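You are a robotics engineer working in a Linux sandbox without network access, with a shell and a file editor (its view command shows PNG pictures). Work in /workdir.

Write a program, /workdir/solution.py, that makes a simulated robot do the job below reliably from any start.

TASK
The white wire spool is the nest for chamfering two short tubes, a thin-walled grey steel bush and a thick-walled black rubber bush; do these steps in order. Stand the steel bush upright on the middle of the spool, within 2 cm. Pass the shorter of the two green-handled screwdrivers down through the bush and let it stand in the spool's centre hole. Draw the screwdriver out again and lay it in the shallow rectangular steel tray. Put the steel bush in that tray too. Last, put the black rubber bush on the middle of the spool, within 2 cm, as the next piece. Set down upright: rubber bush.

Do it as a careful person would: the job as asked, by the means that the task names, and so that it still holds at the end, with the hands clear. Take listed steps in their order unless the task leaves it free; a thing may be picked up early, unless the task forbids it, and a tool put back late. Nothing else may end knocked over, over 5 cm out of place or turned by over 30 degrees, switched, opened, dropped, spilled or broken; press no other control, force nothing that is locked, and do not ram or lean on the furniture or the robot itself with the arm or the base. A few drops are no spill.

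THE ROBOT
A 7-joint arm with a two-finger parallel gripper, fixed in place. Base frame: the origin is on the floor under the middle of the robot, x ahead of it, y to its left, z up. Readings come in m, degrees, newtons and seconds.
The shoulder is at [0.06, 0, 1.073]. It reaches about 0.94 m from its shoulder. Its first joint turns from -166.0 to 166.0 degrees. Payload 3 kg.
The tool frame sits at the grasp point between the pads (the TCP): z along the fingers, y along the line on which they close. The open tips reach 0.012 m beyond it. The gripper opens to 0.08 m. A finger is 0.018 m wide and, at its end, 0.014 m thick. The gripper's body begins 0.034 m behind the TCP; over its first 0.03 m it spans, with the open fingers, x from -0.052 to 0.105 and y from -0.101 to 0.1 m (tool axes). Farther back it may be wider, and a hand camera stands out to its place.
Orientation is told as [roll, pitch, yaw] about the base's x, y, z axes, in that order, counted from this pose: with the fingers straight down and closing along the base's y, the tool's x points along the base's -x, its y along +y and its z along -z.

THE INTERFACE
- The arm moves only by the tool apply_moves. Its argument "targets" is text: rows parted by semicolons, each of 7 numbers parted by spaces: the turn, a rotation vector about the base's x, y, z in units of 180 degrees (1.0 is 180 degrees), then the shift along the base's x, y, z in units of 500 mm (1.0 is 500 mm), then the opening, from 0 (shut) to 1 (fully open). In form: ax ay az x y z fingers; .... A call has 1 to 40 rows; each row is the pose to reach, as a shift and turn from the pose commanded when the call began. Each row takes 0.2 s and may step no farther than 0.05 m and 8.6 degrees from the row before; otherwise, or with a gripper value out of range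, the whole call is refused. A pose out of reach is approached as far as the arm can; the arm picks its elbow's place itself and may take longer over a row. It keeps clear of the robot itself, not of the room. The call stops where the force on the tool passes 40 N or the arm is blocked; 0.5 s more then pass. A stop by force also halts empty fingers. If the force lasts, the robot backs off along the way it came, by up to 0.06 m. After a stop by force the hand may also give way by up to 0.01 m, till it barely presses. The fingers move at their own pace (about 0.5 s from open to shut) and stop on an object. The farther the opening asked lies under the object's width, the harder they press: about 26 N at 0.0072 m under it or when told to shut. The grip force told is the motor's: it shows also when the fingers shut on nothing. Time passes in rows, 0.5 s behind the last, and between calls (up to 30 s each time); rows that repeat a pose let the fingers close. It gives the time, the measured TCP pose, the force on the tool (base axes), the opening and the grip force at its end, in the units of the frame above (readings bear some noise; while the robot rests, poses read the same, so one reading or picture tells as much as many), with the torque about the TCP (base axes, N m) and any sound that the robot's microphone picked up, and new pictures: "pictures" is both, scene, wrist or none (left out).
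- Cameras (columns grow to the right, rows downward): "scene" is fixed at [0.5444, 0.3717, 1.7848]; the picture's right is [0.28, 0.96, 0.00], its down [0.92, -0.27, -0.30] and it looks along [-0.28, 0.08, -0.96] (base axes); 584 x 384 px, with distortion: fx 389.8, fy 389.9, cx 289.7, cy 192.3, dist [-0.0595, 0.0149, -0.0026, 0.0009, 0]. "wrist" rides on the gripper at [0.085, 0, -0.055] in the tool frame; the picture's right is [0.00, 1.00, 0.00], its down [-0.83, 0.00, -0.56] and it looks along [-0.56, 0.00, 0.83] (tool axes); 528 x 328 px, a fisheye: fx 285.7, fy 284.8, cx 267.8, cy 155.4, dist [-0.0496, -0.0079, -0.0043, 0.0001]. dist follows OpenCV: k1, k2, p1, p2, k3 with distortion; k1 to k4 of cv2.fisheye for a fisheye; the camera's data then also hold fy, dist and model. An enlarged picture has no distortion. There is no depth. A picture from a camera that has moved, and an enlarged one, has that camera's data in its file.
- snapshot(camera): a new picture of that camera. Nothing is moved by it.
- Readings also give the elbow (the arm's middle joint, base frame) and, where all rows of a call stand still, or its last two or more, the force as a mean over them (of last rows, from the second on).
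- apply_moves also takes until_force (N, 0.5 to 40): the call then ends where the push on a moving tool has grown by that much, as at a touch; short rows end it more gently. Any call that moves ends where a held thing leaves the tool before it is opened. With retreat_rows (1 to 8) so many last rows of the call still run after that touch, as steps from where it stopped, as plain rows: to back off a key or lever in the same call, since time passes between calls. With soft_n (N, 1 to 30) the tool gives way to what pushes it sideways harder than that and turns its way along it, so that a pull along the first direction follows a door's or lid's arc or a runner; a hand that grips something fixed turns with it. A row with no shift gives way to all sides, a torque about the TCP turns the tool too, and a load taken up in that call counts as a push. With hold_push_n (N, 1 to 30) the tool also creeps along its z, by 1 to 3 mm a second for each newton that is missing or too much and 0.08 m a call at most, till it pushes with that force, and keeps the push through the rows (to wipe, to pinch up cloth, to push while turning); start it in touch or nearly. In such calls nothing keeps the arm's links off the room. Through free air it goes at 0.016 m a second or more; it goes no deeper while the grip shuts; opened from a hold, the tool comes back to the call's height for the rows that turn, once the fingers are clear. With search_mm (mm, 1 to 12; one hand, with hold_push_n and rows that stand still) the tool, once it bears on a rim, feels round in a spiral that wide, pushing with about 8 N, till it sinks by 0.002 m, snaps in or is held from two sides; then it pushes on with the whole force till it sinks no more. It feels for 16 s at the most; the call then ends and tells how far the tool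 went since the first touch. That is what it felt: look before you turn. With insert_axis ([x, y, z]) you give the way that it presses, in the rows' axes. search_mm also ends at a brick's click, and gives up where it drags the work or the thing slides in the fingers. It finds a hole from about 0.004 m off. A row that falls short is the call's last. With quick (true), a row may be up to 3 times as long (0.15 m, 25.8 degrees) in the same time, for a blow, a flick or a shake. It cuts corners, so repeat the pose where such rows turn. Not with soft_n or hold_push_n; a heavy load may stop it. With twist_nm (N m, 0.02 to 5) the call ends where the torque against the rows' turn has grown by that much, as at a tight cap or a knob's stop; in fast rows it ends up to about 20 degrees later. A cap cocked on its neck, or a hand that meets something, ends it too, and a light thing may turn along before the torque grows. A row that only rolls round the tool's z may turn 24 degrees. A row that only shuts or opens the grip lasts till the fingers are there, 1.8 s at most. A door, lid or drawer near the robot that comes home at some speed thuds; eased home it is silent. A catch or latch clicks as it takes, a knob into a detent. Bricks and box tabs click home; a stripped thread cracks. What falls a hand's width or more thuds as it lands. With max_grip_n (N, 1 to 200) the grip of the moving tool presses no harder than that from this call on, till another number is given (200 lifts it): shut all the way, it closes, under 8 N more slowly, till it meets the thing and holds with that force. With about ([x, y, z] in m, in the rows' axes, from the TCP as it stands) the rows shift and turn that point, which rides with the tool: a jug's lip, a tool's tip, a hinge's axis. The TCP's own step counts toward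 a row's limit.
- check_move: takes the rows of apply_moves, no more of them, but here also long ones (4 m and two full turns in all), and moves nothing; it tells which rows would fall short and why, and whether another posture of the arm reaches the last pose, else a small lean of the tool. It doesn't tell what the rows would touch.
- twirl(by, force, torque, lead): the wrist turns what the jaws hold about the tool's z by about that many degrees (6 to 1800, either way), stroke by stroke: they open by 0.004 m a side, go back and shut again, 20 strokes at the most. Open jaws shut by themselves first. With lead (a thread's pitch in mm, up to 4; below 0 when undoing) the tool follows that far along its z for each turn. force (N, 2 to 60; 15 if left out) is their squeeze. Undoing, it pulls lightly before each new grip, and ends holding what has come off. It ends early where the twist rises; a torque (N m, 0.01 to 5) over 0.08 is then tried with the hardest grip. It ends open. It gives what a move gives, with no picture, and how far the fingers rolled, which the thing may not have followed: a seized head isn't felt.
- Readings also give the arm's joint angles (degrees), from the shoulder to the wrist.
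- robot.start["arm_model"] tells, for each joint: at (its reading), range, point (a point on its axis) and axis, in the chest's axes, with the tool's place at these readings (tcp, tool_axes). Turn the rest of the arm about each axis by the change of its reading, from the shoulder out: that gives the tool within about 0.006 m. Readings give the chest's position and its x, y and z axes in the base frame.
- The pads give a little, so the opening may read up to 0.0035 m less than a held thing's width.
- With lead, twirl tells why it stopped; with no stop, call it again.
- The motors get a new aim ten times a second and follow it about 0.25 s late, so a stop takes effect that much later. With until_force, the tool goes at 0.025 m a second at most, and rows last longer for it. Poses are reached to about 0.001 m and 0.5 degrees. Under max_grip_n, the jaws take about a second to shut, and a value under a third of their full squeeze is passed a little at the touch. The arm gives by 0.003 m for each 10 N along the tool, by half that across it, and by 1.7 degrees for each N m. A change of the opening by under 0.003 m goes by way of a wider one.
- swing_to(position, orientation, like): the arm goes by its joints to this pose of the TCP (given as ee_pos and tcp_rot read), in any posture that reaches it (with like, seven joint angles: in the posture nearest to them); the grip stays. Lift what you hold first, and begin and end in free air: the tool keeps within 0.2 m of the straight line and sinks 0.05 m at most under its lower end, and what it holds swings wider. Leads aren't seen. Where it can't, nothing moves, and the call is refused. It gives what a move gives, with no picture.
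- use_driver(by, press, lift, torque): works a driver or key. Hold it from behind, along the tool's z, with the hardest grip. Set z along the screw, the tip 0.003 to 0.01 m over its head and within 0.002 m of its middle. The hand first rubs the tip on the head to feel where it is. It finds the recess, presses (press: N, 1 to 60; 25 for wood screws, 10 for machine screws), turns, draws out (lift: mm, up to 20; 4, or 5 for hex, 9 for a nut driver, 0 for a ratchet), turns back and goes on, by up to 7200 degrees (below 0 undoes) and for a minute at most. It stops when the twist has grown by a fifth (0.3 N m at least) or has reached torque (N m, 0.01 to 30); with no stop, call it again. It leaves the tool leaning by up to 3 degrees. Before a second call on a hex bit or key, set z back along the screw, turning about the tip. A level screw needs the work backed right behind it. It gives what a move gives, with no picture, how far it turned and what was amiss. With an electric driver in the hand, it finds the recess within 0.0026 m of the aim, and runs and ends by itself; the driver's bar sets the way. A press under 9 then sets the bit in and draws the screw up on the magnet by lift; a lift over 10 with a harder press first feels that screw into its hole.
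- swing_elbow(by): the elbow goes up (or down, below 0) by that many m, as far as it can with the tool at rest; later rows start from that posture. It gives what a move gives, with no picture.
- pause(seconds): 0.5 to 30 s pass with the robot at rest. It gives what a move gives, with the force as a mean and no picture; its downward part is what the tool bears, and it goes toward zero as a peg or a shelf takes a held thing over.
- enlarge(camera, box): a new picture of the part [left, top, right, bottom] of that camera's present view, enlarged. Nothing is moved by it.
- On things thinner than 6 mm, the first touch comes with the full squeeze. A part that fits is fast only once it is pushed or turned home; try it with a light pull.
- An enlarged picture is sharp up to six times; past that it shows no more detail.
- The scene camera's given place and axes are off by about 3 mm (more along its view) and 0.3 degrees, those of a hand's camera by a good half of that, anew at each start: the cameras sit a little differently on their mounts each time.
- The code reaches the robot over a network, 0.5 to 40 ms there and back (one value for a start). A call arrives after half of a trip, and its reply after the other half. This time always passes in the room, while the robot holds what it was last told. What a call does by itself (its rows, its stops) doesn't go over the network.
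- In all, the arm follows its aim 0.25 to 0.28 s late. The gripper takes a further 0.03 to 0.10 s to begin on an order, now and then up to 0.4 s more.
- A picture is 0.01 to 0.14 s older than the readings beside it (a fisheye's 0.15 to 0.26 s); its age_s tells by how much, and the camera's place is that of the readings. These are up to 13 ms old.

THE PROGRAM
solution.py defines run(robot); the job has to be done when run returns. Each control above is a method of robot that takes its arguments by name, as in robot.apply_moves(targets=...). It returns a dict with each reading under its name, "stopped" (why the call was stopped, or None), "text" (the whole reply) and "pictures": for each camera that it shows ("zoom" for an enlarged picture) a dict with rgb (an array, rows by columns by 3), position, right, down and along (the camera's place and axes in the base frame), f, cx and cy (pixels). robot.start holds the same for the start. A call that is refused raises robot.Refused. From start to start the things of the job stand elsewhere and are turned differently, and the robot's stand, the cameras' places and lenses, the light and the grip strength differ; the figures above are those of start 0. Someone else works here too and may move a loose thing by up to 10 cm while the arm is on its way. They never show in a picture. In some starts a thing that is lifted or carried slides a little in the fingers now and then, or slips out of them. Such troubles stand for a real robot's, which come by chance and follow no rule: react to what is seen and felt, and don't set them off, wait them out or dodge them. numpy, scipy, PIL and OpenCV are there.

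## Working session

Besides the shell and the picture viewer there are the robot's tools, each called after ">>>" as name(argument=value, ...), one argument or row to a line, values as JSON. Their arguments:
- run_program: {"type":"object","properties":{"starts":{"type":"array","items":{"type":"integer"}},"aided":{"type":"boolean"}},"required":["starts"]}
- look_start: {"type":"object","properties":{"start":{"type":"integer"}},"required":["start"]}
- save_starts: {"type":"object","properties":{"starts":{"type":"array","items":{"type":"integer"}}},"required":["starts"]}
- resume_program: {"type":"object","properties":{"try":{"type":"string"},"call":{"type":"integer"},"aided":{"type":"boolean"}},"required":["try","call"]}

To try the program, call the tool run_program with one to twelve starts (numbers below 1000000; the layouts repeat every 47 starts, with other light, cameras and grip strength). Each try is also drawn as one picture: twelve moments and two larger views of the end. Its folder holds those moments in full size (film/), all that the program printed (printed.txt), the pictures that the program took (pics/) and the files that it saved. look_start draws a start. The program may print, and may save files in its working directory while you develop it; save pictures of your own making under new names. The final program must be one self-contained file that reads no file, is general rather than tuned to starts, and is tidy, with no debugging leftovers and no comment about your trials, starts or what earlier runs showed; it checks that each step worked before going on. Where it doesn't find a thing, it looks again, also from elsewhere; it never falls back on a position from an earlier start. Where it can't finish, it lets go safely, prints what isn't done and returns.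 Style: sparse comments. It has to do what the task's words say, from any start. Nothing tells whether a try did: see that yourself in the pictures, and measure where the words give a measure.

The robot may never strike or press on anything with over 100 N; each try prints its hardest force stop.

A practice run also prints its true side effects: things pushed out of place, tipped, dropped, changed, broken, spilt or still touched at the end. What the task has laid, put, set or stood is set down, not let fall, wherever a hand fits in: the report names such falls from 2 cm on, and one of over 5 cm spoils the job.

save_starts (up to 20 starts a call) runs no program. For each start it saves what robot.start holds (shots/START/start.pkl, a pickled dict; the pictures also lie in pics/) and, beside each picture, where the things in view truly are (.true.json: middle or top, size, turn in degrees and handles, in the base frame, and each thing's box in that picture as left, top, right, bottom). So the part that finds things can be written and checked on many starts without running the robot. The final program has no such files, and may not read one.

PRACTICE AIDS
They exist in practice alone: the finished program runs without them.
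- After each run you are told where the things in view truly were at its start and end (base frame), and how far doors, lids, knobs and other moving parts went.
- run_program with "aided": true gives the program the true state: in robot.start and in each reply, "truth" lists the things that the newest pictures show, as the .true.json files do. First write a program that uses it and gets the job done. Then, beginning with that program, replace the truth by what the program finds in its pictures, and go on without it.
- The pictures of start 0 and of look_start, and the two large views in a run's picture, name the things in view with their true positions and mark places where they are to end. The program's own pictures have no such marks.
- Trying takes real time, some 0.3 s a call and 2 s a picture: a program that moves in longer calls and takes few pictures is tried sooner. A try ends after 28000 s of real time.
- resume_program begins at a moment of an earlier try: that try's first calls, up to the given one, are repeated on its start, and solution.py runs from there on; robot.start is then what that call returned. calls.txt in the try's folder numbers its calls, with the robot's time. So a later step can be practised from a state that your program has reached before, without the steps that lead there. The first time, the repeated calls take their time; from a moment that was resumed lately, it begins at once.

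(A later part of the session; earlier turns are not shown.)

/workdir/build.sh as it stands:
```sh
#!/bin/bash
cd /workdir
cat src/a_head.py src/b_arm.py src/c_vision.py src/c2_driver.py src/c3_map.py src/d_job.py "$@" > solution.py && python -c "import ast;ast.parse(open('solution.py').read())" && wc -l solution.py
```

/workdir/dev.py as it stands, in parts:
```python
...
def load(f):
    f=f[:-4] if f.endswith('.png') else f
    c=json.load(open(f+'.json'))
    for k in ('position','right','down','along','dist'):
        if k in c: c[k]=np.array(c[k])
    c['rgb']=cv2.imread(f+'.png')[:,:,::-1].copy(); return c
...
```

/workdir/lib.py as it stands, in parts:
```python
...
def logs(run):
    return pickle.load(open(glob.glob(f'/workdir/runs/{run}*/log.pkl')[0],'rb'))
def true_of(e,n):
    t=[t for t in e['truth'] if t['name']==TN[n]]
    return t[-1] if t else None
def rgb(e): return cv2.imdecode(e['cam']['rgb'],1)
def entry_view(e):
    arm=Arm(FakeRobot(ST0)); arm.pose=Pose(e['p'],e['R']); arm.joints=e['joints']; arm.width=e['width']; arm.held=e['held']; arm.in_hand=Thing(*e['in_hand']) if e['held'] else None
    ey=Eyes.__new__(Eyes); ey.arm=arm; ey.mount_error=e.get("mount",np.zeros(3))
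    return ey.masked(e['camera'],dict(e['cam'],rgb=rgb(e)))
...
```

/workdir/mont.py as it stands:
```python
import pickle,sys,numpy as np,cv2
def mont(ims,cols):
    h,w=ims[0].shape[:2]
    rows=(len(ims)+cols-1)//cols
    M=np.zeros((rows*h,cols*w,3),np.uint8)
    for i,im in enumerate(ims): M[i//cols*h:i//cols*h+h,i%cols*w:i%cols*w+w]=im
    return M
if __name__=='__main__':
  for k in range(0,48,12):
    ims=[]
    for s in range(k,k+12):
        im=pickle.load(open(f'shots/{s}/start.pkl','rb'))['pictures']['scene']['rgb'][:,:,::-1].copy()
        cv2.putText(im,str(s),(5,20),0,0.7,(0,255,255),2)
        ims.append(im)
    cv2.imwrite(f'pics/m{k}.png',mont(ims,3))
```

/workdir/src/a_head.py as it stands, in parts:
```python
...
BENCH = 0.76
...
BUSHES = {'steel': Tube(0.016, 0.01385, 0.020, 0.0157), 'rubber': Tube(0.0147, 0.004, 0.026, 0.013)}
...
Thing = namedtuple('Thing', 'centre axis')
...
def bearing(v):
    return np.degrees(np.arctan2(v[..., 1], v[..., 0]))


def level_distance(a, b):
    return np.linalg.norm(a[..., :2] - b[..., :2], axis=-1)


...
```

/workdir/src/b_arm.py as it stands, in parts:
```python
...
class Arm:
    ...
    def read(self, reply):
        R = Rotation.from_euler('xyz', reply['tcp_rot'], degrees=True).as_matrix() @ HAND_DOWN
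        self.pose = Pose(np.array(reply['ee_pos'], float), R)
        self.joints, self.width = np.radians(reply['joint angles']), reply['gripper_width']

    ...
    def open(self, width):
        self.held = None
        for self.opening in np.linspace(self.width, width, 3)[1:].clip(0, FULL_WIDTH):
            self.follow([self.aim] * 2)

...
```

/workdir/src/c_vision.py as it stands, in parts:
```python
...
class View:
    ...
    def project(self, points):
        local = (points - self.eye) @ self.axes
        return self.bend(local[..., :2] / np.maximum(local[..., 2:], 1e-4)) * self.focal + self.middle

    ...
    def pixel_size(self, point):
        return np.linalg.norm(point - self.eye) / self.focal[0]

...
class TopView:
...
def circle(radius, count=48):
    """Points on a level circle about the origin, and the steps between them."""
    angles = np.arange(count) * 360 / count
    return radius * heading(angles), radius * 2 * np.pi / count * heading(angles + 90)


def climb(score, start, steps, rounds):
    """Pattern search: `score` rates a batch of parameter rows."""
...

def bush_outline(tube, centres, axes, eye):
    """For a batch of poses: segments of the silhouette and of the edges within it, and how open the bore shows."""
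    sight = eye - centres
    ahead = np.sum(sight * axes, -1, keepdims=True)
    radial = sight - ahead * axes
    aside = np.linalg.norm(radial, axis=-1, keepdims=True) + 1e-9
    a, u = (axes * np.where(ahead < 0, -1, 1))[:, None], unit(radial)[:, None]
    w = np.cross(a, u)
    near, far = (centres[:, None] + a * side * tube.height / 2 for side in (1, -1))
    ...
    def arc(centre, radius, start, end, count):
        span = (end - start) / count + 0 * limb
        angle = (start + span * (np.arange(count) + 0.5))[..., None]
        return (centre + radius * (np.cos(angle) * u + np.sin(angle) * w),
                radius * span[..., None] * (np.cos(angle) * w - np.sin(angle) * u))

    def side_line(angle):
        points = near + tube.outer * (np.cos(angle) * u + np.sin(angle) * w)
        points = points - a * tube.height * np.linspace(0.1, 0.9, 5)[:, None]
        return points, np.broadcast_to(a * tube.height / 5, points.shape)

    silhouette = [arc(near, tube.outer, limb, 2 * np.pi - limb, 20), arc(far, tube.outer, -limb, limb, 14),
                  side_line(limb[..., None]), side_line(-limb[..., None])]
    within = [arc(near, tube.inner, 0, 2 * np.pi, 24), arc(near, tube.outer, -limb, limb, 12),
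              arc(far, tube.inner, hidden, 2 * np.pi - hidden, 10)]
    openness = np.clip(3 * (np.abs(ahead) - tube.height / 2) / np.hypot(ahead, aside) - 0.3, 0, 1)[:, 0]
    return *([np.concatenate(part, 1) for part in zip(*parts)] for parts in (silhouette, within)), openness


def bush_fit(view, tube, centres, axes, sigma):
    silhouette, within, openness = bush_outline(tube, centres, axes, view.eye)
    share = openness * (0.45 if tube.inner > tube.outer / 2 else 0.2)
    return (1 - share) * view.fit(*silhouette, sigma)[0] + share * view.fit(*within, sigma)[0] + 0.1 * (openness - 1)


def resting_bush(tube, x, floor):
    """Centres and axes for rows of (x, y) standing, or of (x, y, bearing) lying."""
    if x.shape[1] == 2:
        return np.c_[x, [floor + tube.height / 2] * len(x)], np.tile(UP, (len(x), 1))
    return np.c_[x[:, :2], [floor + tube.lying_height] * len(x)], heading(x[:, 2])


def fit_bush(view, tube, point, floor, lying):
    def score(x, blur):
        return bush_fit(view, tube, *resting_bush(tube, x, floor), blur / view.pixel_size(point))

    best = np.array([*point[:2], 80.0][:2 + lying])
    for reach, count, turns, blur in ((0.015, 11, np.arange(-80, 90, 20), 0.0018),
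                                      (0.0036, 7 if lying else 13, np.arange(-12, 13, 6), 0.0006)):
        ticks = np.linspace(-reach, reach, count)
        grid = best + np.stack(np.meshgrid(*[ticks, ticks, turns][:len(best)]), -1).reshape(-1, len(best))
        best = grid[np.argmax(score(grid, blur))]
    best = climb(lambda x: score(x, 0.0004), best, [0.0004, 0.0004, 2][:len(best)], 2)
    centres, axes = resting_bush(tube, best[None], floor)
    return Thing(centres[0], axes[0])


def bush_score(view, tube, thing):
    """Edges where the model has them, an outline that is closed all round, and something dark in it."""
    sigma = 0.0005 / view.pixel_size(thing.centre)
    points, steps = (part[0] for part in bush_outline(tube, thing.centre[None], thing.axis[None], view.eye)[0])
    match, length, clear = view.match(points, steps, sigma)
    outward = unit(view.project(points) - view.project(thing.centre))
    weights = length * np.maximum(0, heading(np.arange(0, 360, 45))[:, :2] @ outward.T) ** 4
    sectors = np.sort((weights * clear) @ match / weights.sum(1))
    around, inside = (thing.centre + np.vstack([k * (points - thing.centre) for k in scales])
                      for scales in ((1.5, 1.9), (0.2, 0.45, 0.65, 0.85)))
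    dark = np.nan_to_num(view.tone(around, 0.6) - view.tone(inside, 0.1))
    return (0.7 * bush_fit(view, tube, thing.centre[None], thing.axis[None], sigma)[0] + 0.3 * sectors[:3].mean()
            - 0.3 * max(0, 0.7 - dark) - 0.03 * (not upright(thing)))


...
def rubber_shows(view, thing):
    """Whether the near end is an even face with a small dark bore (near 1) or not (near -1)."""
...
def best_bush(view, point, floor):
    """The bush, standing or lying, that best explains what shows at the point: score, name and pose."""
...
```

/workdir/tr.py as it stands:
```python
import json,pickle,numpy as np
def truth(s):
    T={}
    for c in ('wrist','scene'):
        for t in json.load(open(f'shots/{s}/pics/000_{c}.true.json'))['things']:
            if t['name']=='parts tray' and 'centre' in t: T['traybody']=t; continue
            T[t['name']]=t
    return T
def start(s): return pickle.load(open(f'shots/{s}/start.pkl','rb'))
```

```bash
cd /workdir && cat > t70.py <<'EOF'
from lib import *
L=logs('042_start12'); tiles=[]
for i in (64,73,80):
    e=L[i]; v=entry_view(e); t=true_of(e,'rubber'); c=np.array(t['centre']); tube=BUSHES['rubber']
    print(i,'spots',e.get('spots'),'eye',v.eye,'px',v.pixel_size(c))
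    f=fit_bush(v,tube,e['spots'][0][0],BENCH,True)
    sc=lambda x,b:bush_fit(v,tube,*resting_bush(tube,x,BENCH),b/v.pixel_size(c))
    x=climb(lambda x:sc(x,.001),[*c[:2],t['yaw']+90],[.001,.001,3],3); x=climb(lambda x:sc(x,.0004),x,[.0004,.0004,2],2)
    g=Thing(*[a[0] for a in resting_bush(tube,x[None],BENCH)])
    im=np.ascontiguousarray(rgb(e)[...,::-1]); im=(255*(im/255)**.7).astype(np.uint8); im=cv2.resize(im,None,fx=2,fy=2)
    for th,col in ((f,(0,0,255)),(g,(0,255,0))):
        x=np.array([[*th.centre[:2],bearing(th.axis)]])
        print('  ',th.centre,'%.0f'%bearing(th.axis),'coarse %.2f fine %.2f score %.2f shows %.2f'%(sc(x,.0018)[0],sc(x,.0004)[0],bush_score(v,tube,th),rubber_shows(v,th)))
        for p in v.project(bush_outline(tube,th.centre[None],th.axis[None],v.eye)[0][0][0]): cv2.circle(im,tuple(int(round(2*q+.5)) for q in p),2,col,-1)
    tiles.append(cv2.resize(im,(520,520)))
cv2.imwrite('pics/a.png',np.hstack(tiles))
EOF
python t70.py; sed -n 110,124p src/c_vision.py
```

```text
64 spots [(array([0.391, 0.451, 0.773]), 0.76)] eye [0.366 0.497 0.953] px 0.00023046881280107737
   [0.4   0.453 0.773] 99 coarse 0.53 fine 0.40 score 0.37 shows -0.07
   [0.399 0.454 0.773] 9 coarse 0.72 fine 0.70 score 0.73 shows -0.03
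73 spots [(array([0.385, 0.517, 0.775]), 0.76)] eye [0.398 0.48  0.959] px 0.00024659155285642557
   [0.386 0.516 0.773] 104 coarse 0.66 fine 0.46 score 0.44 shows -0.41
   [0.386 0.518 0.773] 13 coarse 0.65 fine 0.58 score 0.49 shows -0.03
80 spots [(array([0.389, 0.507, 0.775]), 0.76)] eye [0.421 0.371 0.938] px 0.00023508723753477254
   [0.387 0.515 0.773] 107 coarse 0.48 fine 0.35 score 0.29 shows -0.43
   [0.386 0.518 0.773] 12 coarse 0.63 fine 0.60 score 0.57 shows -0.04

    def fit(self, points, steps, sigma):
        """How well edges run along a whole outline, and the share of it in view."""
        match, length, clear = self.match(points, steps, sigma)
        share = length * clear / length.sum(-1, keepdims=True)
        return (match * share).sum(-1) / np.maximum(share.sum(-1), 0.6), share.sum(-1)

    def tone(self, points, quantile=0.5):
        """Log brightness at the visible ones of the points."""
        values = sample(self.shade, self.project(points))[self.sees(points)]
        return np.quantile(values, quantile) if len(values) else np.nan


BALL = unit(box_points((-1, 1), (-1, 1), (-1, 1), 0.9))
```

View /workdir/pics/a.png

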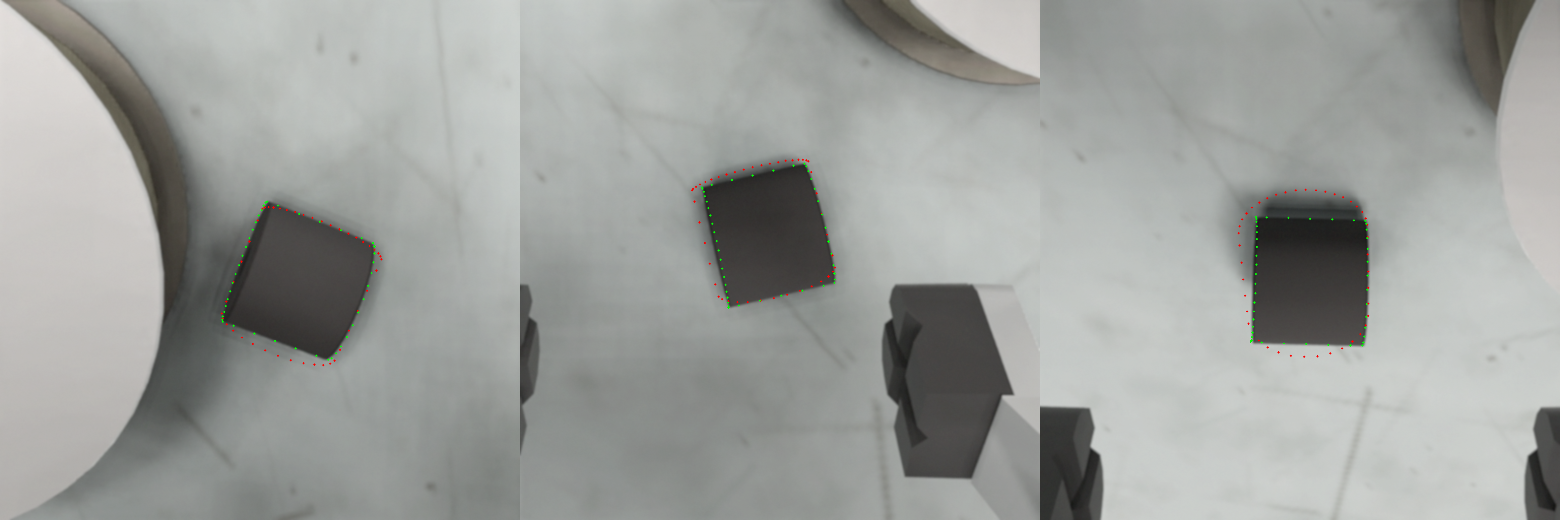

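```bash
cd /workdir && python - <<'EOF'
p='src/c_vision.py'; s=open(p).read()
old=s[s.index("def fit_bush("):s.index("def bush_score(")]
open('old/fit_bush_040.py','w').write(old)
new='''def fit_bush(view, tube, point, floor, lying):
    def score(x, blur=0.0004):
        return bush_fit(view, tube, *resting_bush(tube, x, floor), blur / view.pixel_size(point))

    def search(start, reach, count, turns, blur):
        ticks = np.linspace(-reach, reach, count)
        grid = start + np.stack(np.meshgrid(*[ticks, ticks, turns][:len(start)]), -1).reshape(-1, len(start))
        return grid[np.argmax(score(grid, blur))]

    def refine(start):
        near = search(start, 0.0036, 7 if lying else 13, np.arange(-12, 13, 6), 0.0006)
        return climb(score, near, [0.0004, 0.0004, 2][:len(near)], 2)

    rough = search(np.array([*point[:2], 80.0][:2 + lying]), 0.015, 11, np.arange(-80, 90, 20), 0.0018)
    # Seen from the side, a bush is nearly square and also fits roughly when turned by a right angle.
    fits = np.array([refine(start) for start in ([rough, rough + [0, 0, 90]] if lying else [rough])])
    centres, axes = resting_bush(tube, fits, floor)
    best = np.argmax(score(fits))
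    return Thing(centres[best], axes[best])


'''
open(p,'w').write(s.replace(old,new))
EOF
cat > t71.py <<'EOF'
from lib import *
import lib, random, os
cv2.setNumThreads(1)
new=lib.fit_bush; exec(open('old/fit_bush_040.py').read(),lib.__dict__); old=lib.fit_bush
part=int(sys.argv[1]); random.seed(1); out=[]
for f in sorted(glob.glob('runs/*/log.pkl'))[part::2]:
    try: L=pickle.load(open(f,'rb'))
    except Exception: continue
    for i,e in enumerate(L):
        if not e.get('truth') or not e.get('spots'): continue
        for p,floor in e['spots']:
            lab=None
            for n in BUSHES:
                t=true_of(e,n)
                if t and level_distance(np.array(t['centre']),p)<.016 and abs(t['centre'][2]-floor-.013)<.012: lab=(n,t)
            ly=lab and 60<lab[1]['tilt']<120
            if random.random()>(1 if ly else .25 if lab else .25): continue
            try: v=entry_view(e)
            except Exception: continue
            r=[]
            for fb in (old,new):
                lib.fit_bush=fb; t0=time.process_time(); sc,n,th=lib.best_bush(v,p,floor); r.append((sc,n,tuple(th),time.process_time()-t0))
            out.append(dict(run=f.split('/')[1],i=i,cam=e['camera'],lab=lab,r=r))
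    pickle.dump(out,open(f't71_{part}.pkl','wb'))
print(len(out))
EOF
(OMP_NUM_THREADS=1 timeout 1500 python t71.py 0 > t71a.txt 2>&1 &) ; OMP_NUM_THREADS=1 timeout 560 python t71.py 1; cat t71a.txt; ls -la t71_*.pkl
```

```text
710
-rw-r--r-- 1 agent agent 322043 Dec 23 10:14 t71_0.pkl
-rw-r--r-- 1 agent agent 324599 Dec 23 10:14 t71_1.pkl
```

```bash
cd /workdir && sleep 15; cat t71a.txt; cat > t72.py <<'EOF'
from lib import *
import collections
D=[d for k in (0,1) for d in pickle.load(open(f't71_{k}.pkl','rb'))]
print(len(D),'time',[np.mean([d['r'][k][3] for d in D]).round(3) for k in (0,1)])
def verdict(d,k):
    sc,n,(c,ax),_=d['r'][k]
    if not d['lab']: return 'none','FP' if sc>.33 else 'fp27' if sc>.27 else 'ok'
    name,t=d['lab']; ly=60<t['tilt']<120; kind=name+(' lying' if ly else ' up')
    if sc<=.33: return kind,'miss'
    if n!=name: return kind,'wrong name'
    if (abs(ax[2])<.5)!=ly: return kind,'wrong stance'
    if ly:
        a=(bearing(ax)-t['yaw'])%180
        if abs(a-90)>15: return kind,'axis?'
    return kind,'ok'
for k in (0,1): print(sorted(collections.Counter(verdict(d,k) for d in D).items()))
for d in D:
    if verdict(d,0)!=verdict(d,1): print(d['run'],d['i'],d['cam'],verdict(d,0),'->',verdict(d,1)[1],'%.2f %.2f'%(d['r'][0][0],d['r'][1][0]))
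EOF
python t72.py
```

```text
1471 time [np.float64(0.234), np.float64(0.192)]
[(('none', 'FP'), 10), (('none', 'fp27'), 3), (('none', 'ok'), 244), (('rubber lying', 'axis?'), 1), (('rubber lying', 'miss'), 135), (('rubber lying', 'ok'), 311), (('rubber lying', 'wrong name'), 1), (('rubber up', 'ok'), 450), (('steel lying', 'miss'), 14), (('steel lying', 'ok'), 76), (('steel up', 'miss'), 1), (('steel up', 'ok'), 225)]
[(('none', 'FP'), 10), (('none', 'fp27'), 3), (('none', 'ok'), 244), (('rubber lying', 'miss'), 111), (('rubber lying', 'ok'), 336), (('rubber lying', 'wrong name'), 1), (('rubber up', 'ok'), 450), (('steel lying', 'miss'), 12), (('steel lying', 'ok'), 78), (('steel up', 'miss'), 1), (('steel up', 'ok'), 225)]
016_start8 218 wrist ('steel lying', 'miss') -> ok 0.23 0.44
016_start8 338 wrist ('steel lying', 'miss') -> ok 0.24 0.58
026_start285 83 wrist ('rubber lying', 'miss') -> ok 0.24 0.47
026_start285 285 wrist ('rubber lying', 'miss') -> ok 0.25 0.50
026_start285 286 wrist ('rubber lying', 'miss') -> ok 0.28 0.52
026_start285 292 wrist ('rubber lying', 'miss') -> ok 0.22 0.37
026_start295 322 wrist ('rubber lying', 'miss') -> ok 0.27 0.62
026_start305 31 wrist ('rubber lying', 'miss') -> ok 0.28 0.59
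026_start305 179 wrist ('rubber lying', 'miss') -> ok 0.23 0.52
026_start292 79 wrist ('rubber lying', 'miss') -> ok 0.21 0.52
026_start313 193 wrist ('rubber lying', 'miss') -> ok 0.28 0.52
026_start313 200 wrist ('rubber lying', 'miss') -> ok 0.27 0.57
027_start34 366 wrist ('rubber lying', 'miss') -> ok 0.28 0.37
027_start34 367 wrist ('rubber lying', 'miss') -> ok 0.28 0.38
027_start34 386 wrist ('rubber lying', 'miss') -> ok 0.23 0.35
029_start295 40 wrist ('rubber lying', 'miss') -> ok 0.25 0.48
029_start295 47 wrist ('rubber lying', 'miss') -> ok 0.32 0.41
029_start295 54 wrist ('rubber lying', 'axis?') -> ok 0.34 0.64
042_start12 11 wrist ('rubber lying', 'miss') -> ok 0.25 0.64
042_start12 14 wrist ('rubber lying', 'miss') -> ok 0.24 0.64
042_start12 15 wrist ('rubber lying', 'miss') -> ok 0.23 0.63
042_start12 41 wrist ('rubber lying', 'miss') -> ok 0.27 0.64
042_start12 64 wrist ('rubber lying', 'miss') -> ok 0.27 0.56
042_start12 65 wrist ('rubber lying', 'miss') -> ok 0.28 0.60
042_start12 73 wrist ('rubber lying', 'miss') -> ok 0.26 0.33
042_start12 80 wrist ('rubber lying', 'miss') -> ok 0.26 0.47
042_start7 10 wrist ('rubber lying', 'miss') -> ok 0.25 0.40
```

```bash
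cd /workdir && cat > t73.py <<'EOF'
from lib import *
import collections
D=[d for k in (0,1) for d in pickle.load(open(f't71_{k}.pkl','rb'))]
M=[d for d in D if d['lab'] and d['lab'][0]=='rubber' and 60<d['lab'][1]['tilt']<120 and (d['r'][1][0]<=.33 or d['r'][1][1]!='rubber')]
g=collections.OrderedDict()
for d in M: g.setdefault((d['run'],tuple(np.round(d['lab'][1]['centre'],2))),[]).append(d)
print(len(M),len(g)); tiles=[]; cache={}
for (run,c),ds in g.items():
    d=ds[0]; L=cache.setdefault(run,None) or logs(run); cache[run]=L; e=L[d['i']]; v=entry_view(e); t=d['lab'][1]
    uv=v.project(np.array(t['centre'])); h=int(.04/v.pixel_size(np.array(t['centre']))); im=rgb(e)[...,::-1]
    im=(255*(im/255)**.7).astype(np.uint8); im=cv2.getRectSubPix(im,(2*h,2*h),tuple(map(float,uv))); im=cv2.resize(im,(198,198))
    cv2.putText(im,f"{run[:3]}_{run[9:]} #{d['i']} x{len(ds)}",(2,12),0,.42,(0,255,255),1); cv2.putText(im,'%.2f %s'%d['r'][1][:2],(2,192),0,.45,(0,255,255),1); tiles.append(im)
while len(tiles)%8: tiles.append(np.zeros((198,198,3),np.uint8))
cv2.imwrite('pics/a.png',np.vstack([np.hstack(tiles[i:i+8]) for i in range(0,len(tiles),8)]))
EOF
python t73.py
```

```text
112 19
```

View /workdir/pics/a.png

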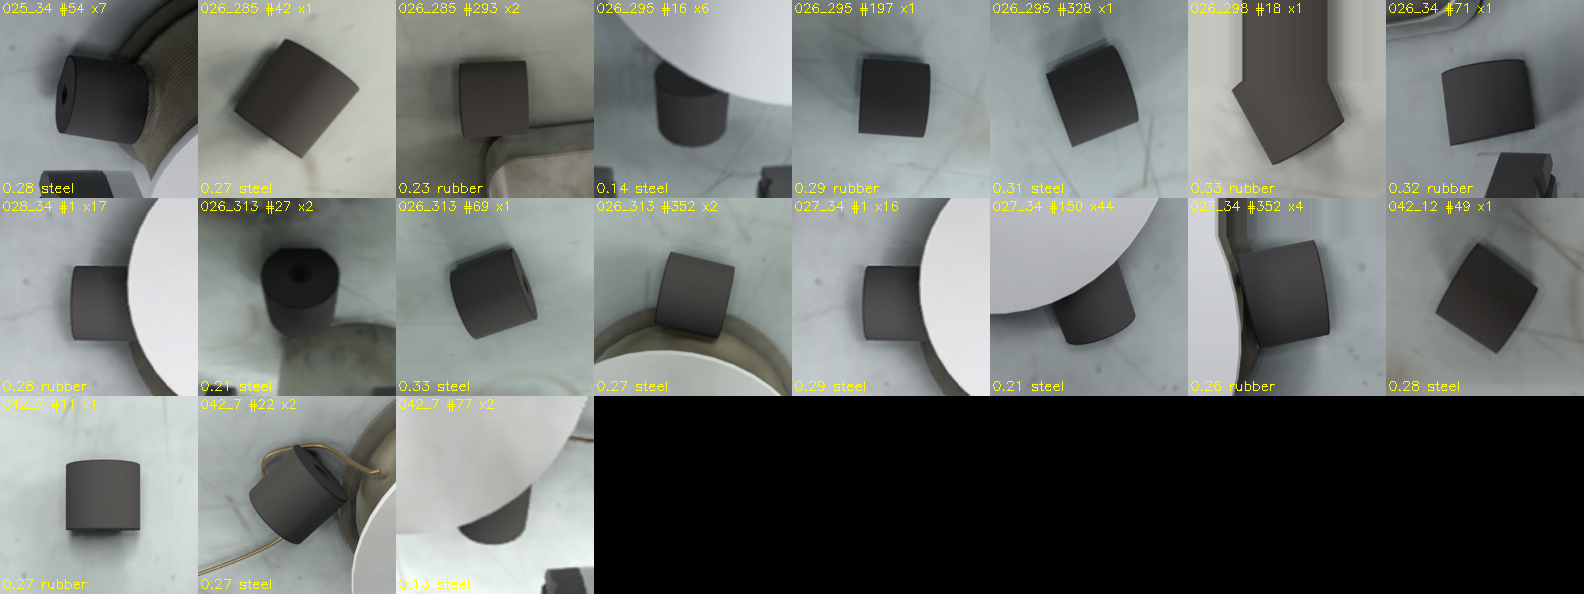

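```bash
cd /workdir && cat > t74.py <<'EOF'
from lib import *
tiles=[]
for run,i in (('026_start285',42),('026_start285',293),('026_start295',197),('026_start295',328),('026_start34',71),('026_start313',69),('026_start313',27),('026_start313',352),('042_start12',49),('042_start7',11),('042_start7',22),('025_start34',54)):
    e=logs(run)[i]; v=entry_view(e); t=true_of(e,'rubber'); c=np.array(t['centre']); tube=BUSHES['rubber']
    p,fl=min(e['spots'],key=lambda s:level_distance(s[0],c))
    f=fit_bush(v,tube,p,fl,True)
    sc=lambda x,b:bush_fit(v,tube,*resting_bush(tube,x,fl),b/v.pixel_size(c))
    x=climb(lambda x:sc(x,.001),[*c[:2],t['yaw']+90],[.001,.001,3],3); x=climb(lambda x:sc(x,.0004),x,[.0004,.0004,2],2)
    g=Thing(*[a[0] for a in resting_bush(tube,x[None],fl)])
    im=np.ascontiguousarray(rgb(e)[...,::-1]); im=(255*(im/255)**.7).astype(np.uint8); im=cv2.resize(im,None,fx=2,fy=2)
    print(run,i,'spot off %.1f'%(1e3*level_distance(p,c)),'px %.2f'%(1e3*v.pixel_size(c)))
    for th,col in ((f,(0,0,255)),(g,(0,255,0))):
        x=np.array([[*th.centre[:2],bearing(th.axis)]])
        print('  ',(th.centre-c)*1e3,'%.0f'%((bearing(th.axis)-t['yaw'])%180-90),'coarse %.2f fine %.2f score %.2f shows %.2f'%(sc(x,.0018)[0],sc(x,.0004)[0],bush_score(v,tube,th),rubber_shows(v,th)))
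        for q in v.project(bush_outline(tube,th.centre[None],th.axis[None],v.eye)[0][0][0]): cv2.circle(im,tuple(int(round(2*u+.5)) for u in q),2,col,-1)
    h=int(.06/v.pixel_size(c)); tiles.append(cv2.resize(cv2.getRectSubPix(im,(2*h,2*h),tuple(map(float,2*v.project(c)))),(264,264)))
cv2.imwrite('pics/a.png',np.vstack([np.hstack(tiles[:6]),np.hstack(tiles[6:])]))
EOF
python t74.py
```

```text
026_start285 42 spot off 6.0 px 0.33
   [-1.535 -3.487  0.   ] 3 coarse 0.41 fine 0.33 score 0.22 shows -0.02
   [ 0.5  -1.55  0.  ] 0 coarse 0.60 fine 0.57 score 0.52 shows -0.11
026_start285 293 spot off 6.5 px 0.24
   [ 0.118 -0.137  0.   ] 1 coarse 0.32 fine 0.45 score 0.37 shows -0.01
   [ 0.15 -0.1   0.  ] 1 coarse 0.32 fine 0.45 score 0.37 shows -0.01
026_start295 197 spot off 1.1 px 0.23
   [-2.83  -0.041  0.   ] 0 coarse 0.55 fine 0.46 score 0.44 shows -0.09
   [-0.5  0.5  0. ] -1 coarse 0.67 fine 0.66 score 0.67 shows -0.13
026_start295 328 spot off 5.0 px 0.27
   [-0.141 -3.604  0.   ] 1 coarse 0.43 fine 0.43 score 0.43 shows -0.04
   [-0.75 -0.25  0.  ] 1 coarse 0.71 fine 0.73 score 0.69 shows -0.06
026_start34 71 spot off 4.1 px 0.29
   [-1.94  -0.209  0.   ] 0 coarse 0.68 fine 0.61 score 0.46 shows 0.00
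   [-2.  -0.3  0. ] 0 coarse 0.69 fine 0.60 score 0.46 shows 0.00
026_start313 69 spot off 1.6 px 0.23
   [-1.47  -1.944  0.   ] -1 coarse 0.69 fine 0.41 score 0.39 shows 0.15
   [-0.75 -0.8   0.  ] -1 coarse 0.66 fine 0.59 score 0.55 shows 0.33
026_start313 27 spot off 1.4 px 0.44
   [-1.721 -1.654  0.   ] -3 coarse 0.63 fine 0.43 score 0.33 shows 0.04
   [-2.4 -1.7  0. ] 1 coarse 0.64 fine 0.45 score 0.33 shows 0.03
026_start313 352 spot off 15.8 px 0.23
   [-0.247  0.967  0.   ] 0 coarse 0.36 fine 0.46 score 0.37 shows -0.02
   [-0.25  0.95  0.  ] 0 coarse 0.36 fine 0.46 score 0.38 shows -0.01
042_start12 49 spot off 2.9 px 0.27
   [-0.403  1.261  0.   ] 0 coarse 0.55 fine 0.50 score 0.41 shows -0.00
   [-0.3   1.25  0.  ] -1 coarse 0.56 fine 0.49 score 0.41 shows -0.01
042_start7 11 spot off 3.9 px 0.23
   [0.818 1.407 0.   ] 0 coarse 0.54 fine 0.51 score 0.42 shows -0.10
   [1.75 0.75 0.  ] 0 coarse 0.59 fine 0.62 score 0.53 shows -0.05
042_start7 22 spot off 3.7 px 0.23
   [ 1.019 -0.688 -1.   ] 9 coarse 0.50 fine 0.39 score 0.37 shows 0.14
   [ 0.95 -0.75 -1.  ] 8 coarse 0.50 fine 0.39 score 0.36 shows 0.16
025_start34 54 spot off 5.8 px 0.26
   [-3.36   1.847 -2.   ] -21 coarse 0.37 fine 0.35 score 0.29 shows -0.58
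   [-0.15  2.   -2.  ] -22 coarse 0.40 fine 0.35 score 0.32 shows -0.37
```

View /workdir/pics/a.png

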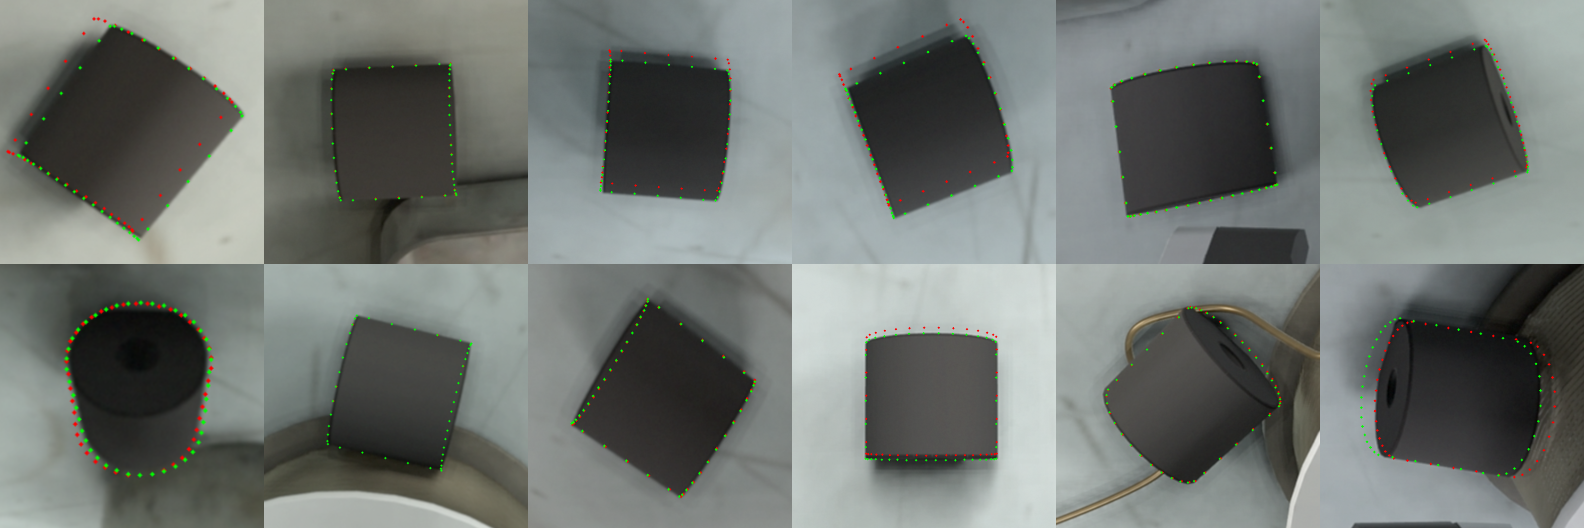

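```bash
cd /workdir && python - <<'EOF'
p='src/c_vision.py'; s=open(p).read()
old=s[s.index("def bush_outline("):s.index("def bush_fit(")]
open('old/outline_040.py','w').write(old)
s=s.replace("near = search(start, 0.0036, 7 if lying else 13, np.arange(-12, 13, 6), 0.0006)","near = search(start, 0.0036, 13, np.arange(-12, 13, 6), 0.0006)")
s=s.replace('''    silhouette = [arc(near, tube.outer, limb, 2 * np.pi - limb, 20), arc(far, tube.outer, -limb, limb, 14),
''','''    rim = np.where(np.abs(ahead) < tube.height / 2, [-limb, limb], [limb, 2 * np.pi - limb])
    silhouette = [arc(near, tube.outer, *rim, 20), arc(far, tube.outer, -limb, limb, 14),
''')
open(p,'w').write(s)
s=open('t71.py').read()
s=s.replace("new=lib.fit_bush; exec(open('old/fit_bush_040.py').read(),lib.__dict__); old=lib.fit_bush","new=lib.fit_bush,lib.bush_outline; exec(open('old/fit_bush_040.py').read()+open('old/outline_040.py').read(),lib.__dict__); old=lib.fit_bush,lib.bush_outline")
s=s.replace("lib.fit_bush=fb;","lib.fit_bush,lib.bush_outline=fb;")
open('t71.py','w').write(s)
EOF
OMP_NUM_THREADS=1 timeout 570 python t71.py 0 > t71a.txt 2>&1 & cd /workdir; OMP_NUM_THREADS=1 timeout 570 python t71.py 1; wait; cat t71a.txt; python t72.py
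```

```text
710
812
1522 time [np.float64(0.276), np.float64(0.317)]
[(('none', 'FP'), 11), (('none', 'fp27'), 3), (('none', 'ok'), 245), (('rubber lying', 'axis?'), 1), (('rubber lying', 'miss'), 136), (('rubber lying', 'ok'), 333), (('rubber lying', 'wrong name'), 1), (('rubber up', 'ok'), 463), (('steel lying', 'miss'), 14), (('steel lying', 'ok'), 76), (('steel up', 'miss'), 1), (('steel up', 'ok'), 238)]
[(('none', 'FP'), 11), (('none', 'fp27'), 3), (('none', 'ok'), 245), (('rubber lying', 'miss'), 105), (('rubber lying', 'ok'), 366), (('rubber up', 'ok'), 463), (('steel lying', 'miss'), 4), (('steel lying', 'ok'), 86), (('steel up', 'miss'), 1), (('steel up', 'ok'), 238)]
010_start31 60 wrist ('steel lying', 'miss') -> ok 0.25 0.53
016_start8 218 wrist ('steel lying', 'miss') -> ok 0.23 0.44
016_start8 244 wrist ('steel lying', 'miss') -> ok 0.24 0.50
016_start8 245 wrist ('steel lying', 'miss') -> ok 0.23 0.52
016_start8 269 wrist ('steel lying', 'miss') -> ok 0.19 0.50
016_start8 270 wrist ('steel lying', 'miss') -> ok 0.18 0.47
016_start8 276 wrist ('steel lying', 'miss') -> ok 0.24 0.55
016_start8 277 wrist ('steel lying', 'miss') -> ok 0.20 0.58
016_start8 301 wrist ('steel lying', 'miss') -> ok 0.23 0.37
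016_start8 338 wrist ('steel lying', 'miss') -> ok 0.24 0.58
026_start285 42 wrist ('rubber lying', 'miss') -> ok 0.25 0.36
026_start285 83 wrist ('rubber lying', 'miss') -> ok 0.24 0.47
026_start285 285 wrist ('rubber lying', 'miss') -> ok 0.25 0.58
026_start285 286 wrist ('rubber lying', 'miss') -> ok 0.28 0.58
026_start285 292 wrist ('rubber lying', 'miss') -> ok 0.22 0.44
026_start285 293 wrist ('rubber lying', 'miss') -> ok 0.23 0.43
026_start295 197 wrist ('rubber lying', 'miss') -> ok 0.29 0.57
026_start295 322 wrist ('rubber lying', 'miss') -> ok 0.27 0.62
026_start295 328 wrist ('rubber lying', 'miss') -> ok 0.23 0.50
026_start298 18 wrist ('rubber lying', 'miss') -> ok 0.33 0.38
026_start305 31 wrist ('rubber lying', 'miss') -> ok 0.28 0.59
026_start305 179 wrist ('rubber lying', 'miss') -> ok 0.23 0.52
042_start3 11 wrist ('rubber lying', 'miss') -> ok 0.23 0.58
026_start292 79 wrist ('rubber lying', 'miss') -> ok 0.21 0.57
026_start313 69 wrist ('rubber lying', 'wrong name') -> ok 0.33 0.45
026_start313 193 wrist ('rubber lying', 'miss') -> ok 0.28 0.52
026_start313 200 wrist ('rubber lying', 'miss') -> ok 0.27 0.59
026_start313 352 wrist ('rubber lying', 'miss') -> ok 0.27 0.47
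027_start34 386 wrist ('rubber lying', 'miss') -> ok 0.23 0.35
029_start295 40 wrist ('rubber lying', 'miss') -> ok 0.25 0.62
029_start295 47 wrist ('rubber lying', 'miss') -> ok 0.32 0.41
029_start295 54 wrist ('rubber lying', 'axis?') -> ok 0.34 0.64
042_start12 11 wrist ('rubber lying', 'miss') -> ok 0.25 0.64
042_start12 14 wrist ('rubber lying', 'miss') -> ok 0.24 0.64
042_start12 15 wrist ('rubber lying', 'miss') -> ok 0.23 0.63
042_start12 41 wrist ('rubber lying', 'miss') -> ok 0.27 0.64
042_start12 49 wrist ('rubber lying', 'miss') -> ok 0.22 0.56
042_start12 64 wrist ('rubber lying', 'miss') -> ok 0.27 0.56
042_start12 65 wrist ('rubber lying', 'miss') -> ok 0.28 0.60
042_start12 73 wrist ('rubber lying', 'miss') -> ok 0.26 0.62
042_start12 80 wrist ('rubber lying', 'miss') -> ok 0.26 0.59
042_start7 10 wrist ('rubber lying', 'miss') -> ok 0.25 0.40
042_start7 11 wrist ('rubber lying', 'miss') -> ok 0.24 0.40
```

```bash
cd /workdir && ./build.sh src/t_log.py src/t_tight.py
```

```text
2094 solution.py
```

>>> run_program(
  starts=[12,34,21,40,9,27],
  aided=true,
)

```text
start 12: the program ran to its end; ended at 535 s after 388 calls; force stops 0; side effects: spare bushes tipped; picture: runs/043_start12/film.png
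truly, at the start (base frame, m): steel bush middle [0.247, 0.579, 0.77], turned -50.0 degrees; winding wire spool middle [0.32, 0.424, 0.787], turned 1.0 degrees; short screwdriver middle [0.211, 0.677, 0.77], turned -24.0 degrees; parts tray top [0.602, 0.58, 0.764], turned -35.0 degrees; hard rubber bush middle [0.544, 0.381, 0.773], turned -120.0 degrees; winding wire middle [0.239, 0.357, 0.757]
truly, at the end (base frame, m): steel bush middle [0.247, 0.579, 0.77], turned -50.0 degrees; winding wire spool middle [0.32, 0.423, 0.787], turned 1.0 degrees; short screwdriver middle [0.211, 0.677, 0.77], turned -24.0 degrees; hard rubber bush middle [0.319, 0.424, 0.828], turned -161.0 degrees; winding wire middle [0.239, 0.357, 0.757]; parts tray middle [0.602, 0.58, 0.772], turned -35.0 degrees
truly, parts that move: combination pliers handle turns from 0 (shut) to 32 (open) degrees: 0 at the start, 0 to 0 on the way, 0 at the end
case 0.074 0 nested True in 79 s shifts 1 detours 0 tilt 180
case 0.086 30 nested True in 72 s shifts 1 detours 0 tilt 180
case 0.075 65 nested True in 76 s shifts 1 detours 0 tilt 180

start 34: the program ran to its end; ended at 516 s after 348 calls; force stops 0; side effects: none; picture: runs/043_start34/film.png
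truly, at the start (base frame, m): steel bush middle [0.351, 0.59, 0.77], turned 18.0 degrees; winding wire spool middle [0.214, 0.573, 0.787], turned -49.0 degrees; short screwdriver middle [0.263, 0.798, 0.77], turned 30.0 degrees; parts tray top [0.575, 0.596, 0.764], turned -126.0 degrees; hard rubber bush middle [0.678, 0.329, 0.773], turned 163.0 degrees
truly, at the end (base frame, m): steel bush middle [0.351, 0.59, 0.77], turned 18.0 degrees; winding wire spool middle [0.214, 0.573, 0.787], turned -48.0 degrees; short screwdriver middle [0.263, 0.798, 0.77], turned 30.0 degrees; parts tray top [0.575, 0.596, 0.764], turned -126.0 degrees; hard rubber bush middle [0.212, 0.573, 0.828], turned 94.0 degrees; winding wire middle [0.122, 0.571, 0.755]
truly, parts that move: combination pliers handle turns from 0 (shut) to 32 (open) degrees: 0 at the start, 0 to 0 on the way, 0 at the end
case 0.086 30 nested True in 87 s shifts 1 detours 0 tilt 0
case 0.074 0 nested True in 89 s shifts 1 detours 0 tilt 0
case 0.075 65 nested True in 67 s shifts 0 detours 0 tilt 0

start 21: the program ran to its end; ended at 531 s after 352 calls; force stops 0; side effects: none; picture: runs/043_start21/film.png
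truly, at the start (base frame, m): steel bush middle [0.263, 0.519, 0.77], turned 145.0 degrees; winding wire spool middle [0.382, 0.538, 0.789], turned 131.0 degrees; short screwdriver middle [0.144, 0.723, 0.77], turned 7.0 degrees; parts tray top [0.53, 0.672, 0.764], turned 135.0 degrees; hard rubber bush middle [0.276, 0.457, 0.773], turned -94.0 degrees
truly, at the end (base frame, m): steel bush middle [0.263, 0.519, 0.77], turned 145.0 degrees; winding wire spool middle [0.381, 0.539, 0.789], turned 131.0 degrees; short screwdriver middle [0.144, 0.723, 0.77], turned 7.0 degrees; parts tray top [0.53, 0.672, 0.764], turned 135.0 degrees; hard rubber bush middle [0.381, 0.537, 0.829], turned -65.0 degrees; winding wire middle [0.391, 0.566, 0.768]; parts tray middle [0.53, 0.672, 0.772], turned 135.0 degrees; plastic tub middle [0.714, 0.559, 0.803], turned 135.0 degrees
case 0.086 30 nested True in 98 s shifts 1 detours 0 tilt 1
case 0.078 -35 nested True in 86 s shifts 1 detours 0 tilt 1
case 0.074 0 nested True in 78 s shifts 1 detours 0 tilt 1

start 40: the program ran to its end; ended at 486 s after 347 calls; force stops 0; side effects: none; picture: runs/043_start40/film.png
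truly, at the start (base frame, m): steel bush middle [0.18, 0.733, 0.77], turned -83.0 degrees; winding wire spool middle [0.328, 0.457, 0.787], turned 147.0 degrees; short screwdriver middle [0.123, 0.611, 0.77], turned 158.0 degrees; parts tray top [0.484, 0.679, 0.764], turned -51.0 degrees; hard rubber bush middle [0.473, 0.327, 0.773], turned 144.0 degrees; winding wire middle [0.445, 0.44, 0.777]
truly, at the end (base frame, m): steel bush middle [0.18, 0.733, 0.77], turned -83.0 degrees; winding wire spool middle [0.328, 0.457, 0.787], turned 147.0 degrees; short screwdriver middle [0.123, 0.611, 0.77], turned 158.0 degrees; parts tray top [0.484, 0.679, 0.764], turned -51.0 degrees; hard rubber bush middle [0.327, 0.457, 0.828], turned 64.0 degrees; winding wire middle [0.448, 0.435, 0.777]; parts tray middle [0.484, 0.679, 0.772], turned -51.0 degrees
case 0.078 -35 nested True in 77 s shifts 1 detours 0 tilt 0
case 0.086 30 nested True in 77 s shifts 1 detours 0 tilt 0
case 0.074 0 nested True in 85 s shifts 1 detours 0 tilt 0

start 9: the program ran to its end; ended at 497 s after 349 calls; force stops 0; side effects: none; picture: runs/043_start9/film.png
truly, at the start (base frame, m): steel bush middle [0.676, 0.49, 0.77], turned -95.0 degrees; winding wire spool middle [0.656, 0.069, 0.787], turned -176.0 degrees; short screwdriver middle [0.516, 0.584, 0.77], turned 69.0 degrees; parts tray top [0.756, 0.274, 0.764], turned 33.0 degrees; hard rubber bush middle [0.55, 0.137, 0.773], turned 118.0 degrees
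truly, at the end (base frame, m): steel bush middle [0.676, 0.49, 0.77], turned -95.0 degrees; winding wire spool middle [0.656, 0.069, 0.787], turned -175.0 degrees; short screwdriver middle [0.516, 0.584, 0.77], turned 69.0 degrees; parts tray top [0.756, 0.274, 0.764], turned 33.0 degrees; hard rubber bush middle [0.657, 0.073, 0.828], turned -111.0 degrees; winding wire middle [0.735, 0.143, 0.778]; parts tray middle [0.756, 0.274, 0.772], turned 33.0 degrees; plastic tub middle [0.9, -0.11, 0.803], turned 90.0 degrees
case 0.075 65 nested True in 83 s shifts 0 detours 0 tilt 0
case 0.075 45 nested True in 78 s shifts 1 detours 0 tilt 0
case 0.078 -35 nested True in 82 s shifts 1 detours 0 tilt 0

start 27: the program ran to its end; ended at 412 s after 278 calls; force stops 0; side effects: none; picture: runs/043_start27/film.png
truly, at the start (base frame, m): steel bush middle [0.417, 0.37, 0.77], turned -54.0 degrees; winding wire spool middle [0.485, 0.127, 0.787], turned -38.0 degrees; short screwdriver middle [0.45, 0.688, 0.77], turned 73.0 degrees; parts tray top [0.686, 0.116, 0.764], turned -69.0 degrees; hard rubber bush middle [0.565, -0.071, 0.773], turned -40.0 degrees; winding wire middle [0.38, 0.126, 0.759]
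truly, at the end (base frame, m): steel bush middle [0.417, 0.37, 0.77], turned -54.0 degrees; winding wire spool middle [0.485, 0.127, 0.787], turned -38.0 degrees; short screwdriver middle [0.45, 0.688, 0.77], turned 73.0 degrees; parts tray top [0.686, 0.116, 0.764], turned -69.0 degrees; hard rubber bush middle [0.485, 0.127, 0.828], turned -12.0 degrees; winding wire middle [0.38, 0.126, 0.759]; parts tray middle [0.686, 0.116, 0.772], turned -69.0 degrees
truly, parts that move: combination pliers handle turns from 0 (shut) to 32 (open) degrees: 0 at the start, 0 to 0 on the way, 0 at the end
case 0.086 30 nested True in 92 s shifts 1 detours 0 tilt 0
case 0.075 45 nested True in 89 s shifts 1 detours 0 tilt 0
```

```bash
cd /workdir && grep -E "TUCK|CASE|RELOCATE|DRAG|best_drag|find rubber|pinched|slipped|trying|put |pick |grip |let_go" runs/043_start12/log.txt | sed -E 's/array\(//g; s/ +/ /g' | cut -c1-160 | head -32; grep -h -E "SETUP|trying" runs/043_*/log.txt
```

```text
 28.9 pick rubber on_bench (45s)
 33.9 find rubber #7 True [0.543 0.382 0.773] [0. 0. 1.] [-1. 0.6 0. ] tilt 0 [0.76, 0.786]
 38.4 find rubber #8 True [0.543 0.382 0.773] [0. 0. 1.] [-0.8 0.6 0. ] tilt 0 [0.76, 0.786]
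 45.1 grip 0.0259 [ 2.574 -0. 5.974] [-0.423 -0. -0.906]
 46.8 put on_bench None (74s)
 59.0 recover the rubber bush slipped out of the fingers (98s)
the rubber bush slipped out of the fingers; trying again
 65.3 find rubber #11 True [0.515 0.35 0.773] [0. 0. 1.] [1.7 1. 0. ] tilt 180 [0.76, 0.786]
 68.0 find rubber #13 True [0.515 0.35 0.773] [0. 0. 1.] [1.5 1.2 0. ] tilt 180 [0.76, 0.786]
 68.0 pick rubber on_bench (114s)
 72.1 find rubber #15 True [0.515 0.35 0.773] [0. 0. 1.] [1.7 0.8 0. ] tilt 180 [0.76, 0.786]
 76.4 find rubber #17 True [0.514 0.35 0.773] [0. 0. 1.] [1.1 1.2 0. ] tilt 180 [0.76, 0.786]
 84.9 grip 0.0291 [-4.771 0. 4.699] [ 0.71 -0. -0.705]
 86.7 put on_bench None (141s)
 103.6 let_go (171s)
 111.0 find rubber #20 True [0.526 0.349 0.773] [ 0.88 -0.47 -0. ] [-0.7 0.7 0. ] tilt 90 [0.76, 0.786]
 112.5 find rubber #22 True [0.526 0.349 0.773] [ 0.88 -0.47 -0. ] [-1.1 0.7 0. ] tilt 90 [0.76, 0.786]
 112.5 TUCK 0.074 0 cost 0.0 0.5
 126.5 pinched 0.0258
 139.8 CASE 0.074 0
 141.5 pick rubber on_spool (220s)
 148.3 find rubber #25 True [0.393 0.427 0.773] [ 0.02 -1. -0. ] [-0.6 1.7 0. ] tilt 90 [0.76, 0.786]
 148.3 best_drag ([ 0.03 , -0.052, 0. ]), np.float64(1.0057565070214465)) False hindrance 63.7
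 171.4 RELOCATE [ 0.03 -0.052 0. ] [0.423 0.375 0.785]
 181.0 find rubber #28 True [0.422 0.377 0.773] [-0. -1. -0.] [-0.8 1.9 0. ] tilt 90 [0.76, 0.786]
 183.7 find rubber #30 True [0.423 0.377 0.773] [-0. -1. -0.] [-0.4 2.1 0. ] tilt 90 [0.76, 0.786]
 186.3 find rubber #31 True [0.423 0.376 0.773] [-0. -1. -0.] [-0. 1.5 0. ] tilt 90 [0.76, 0.786]
 193.8 grip 0.0287 [-0.852 -0. 7.5 ] [ 1. -0. -0.]
 195.5 put on_spool spool (296s)
 211.8 let_go (321s)
 218.7 find rubber #36 True [0.321 0.428 0.828] [0. 0. 1.] [0.9 2.1 0. ] tilt 180 [0.815, 0.841]
 218.7 pick rubber on_bench (333s)
the rubber bush slipped out of the fingers; trying again
the rubber bush slipped out of the fingers; trying again
the rubber bush slipped out of the fingers; trying again
the rubber bush slipped out of the fingers; trying again
 281.6 SETUP FAILED the arm was stopped on its way
the arm was stopped on its way; trying again
the rubber bush slipped out of the fingers; trying again
```

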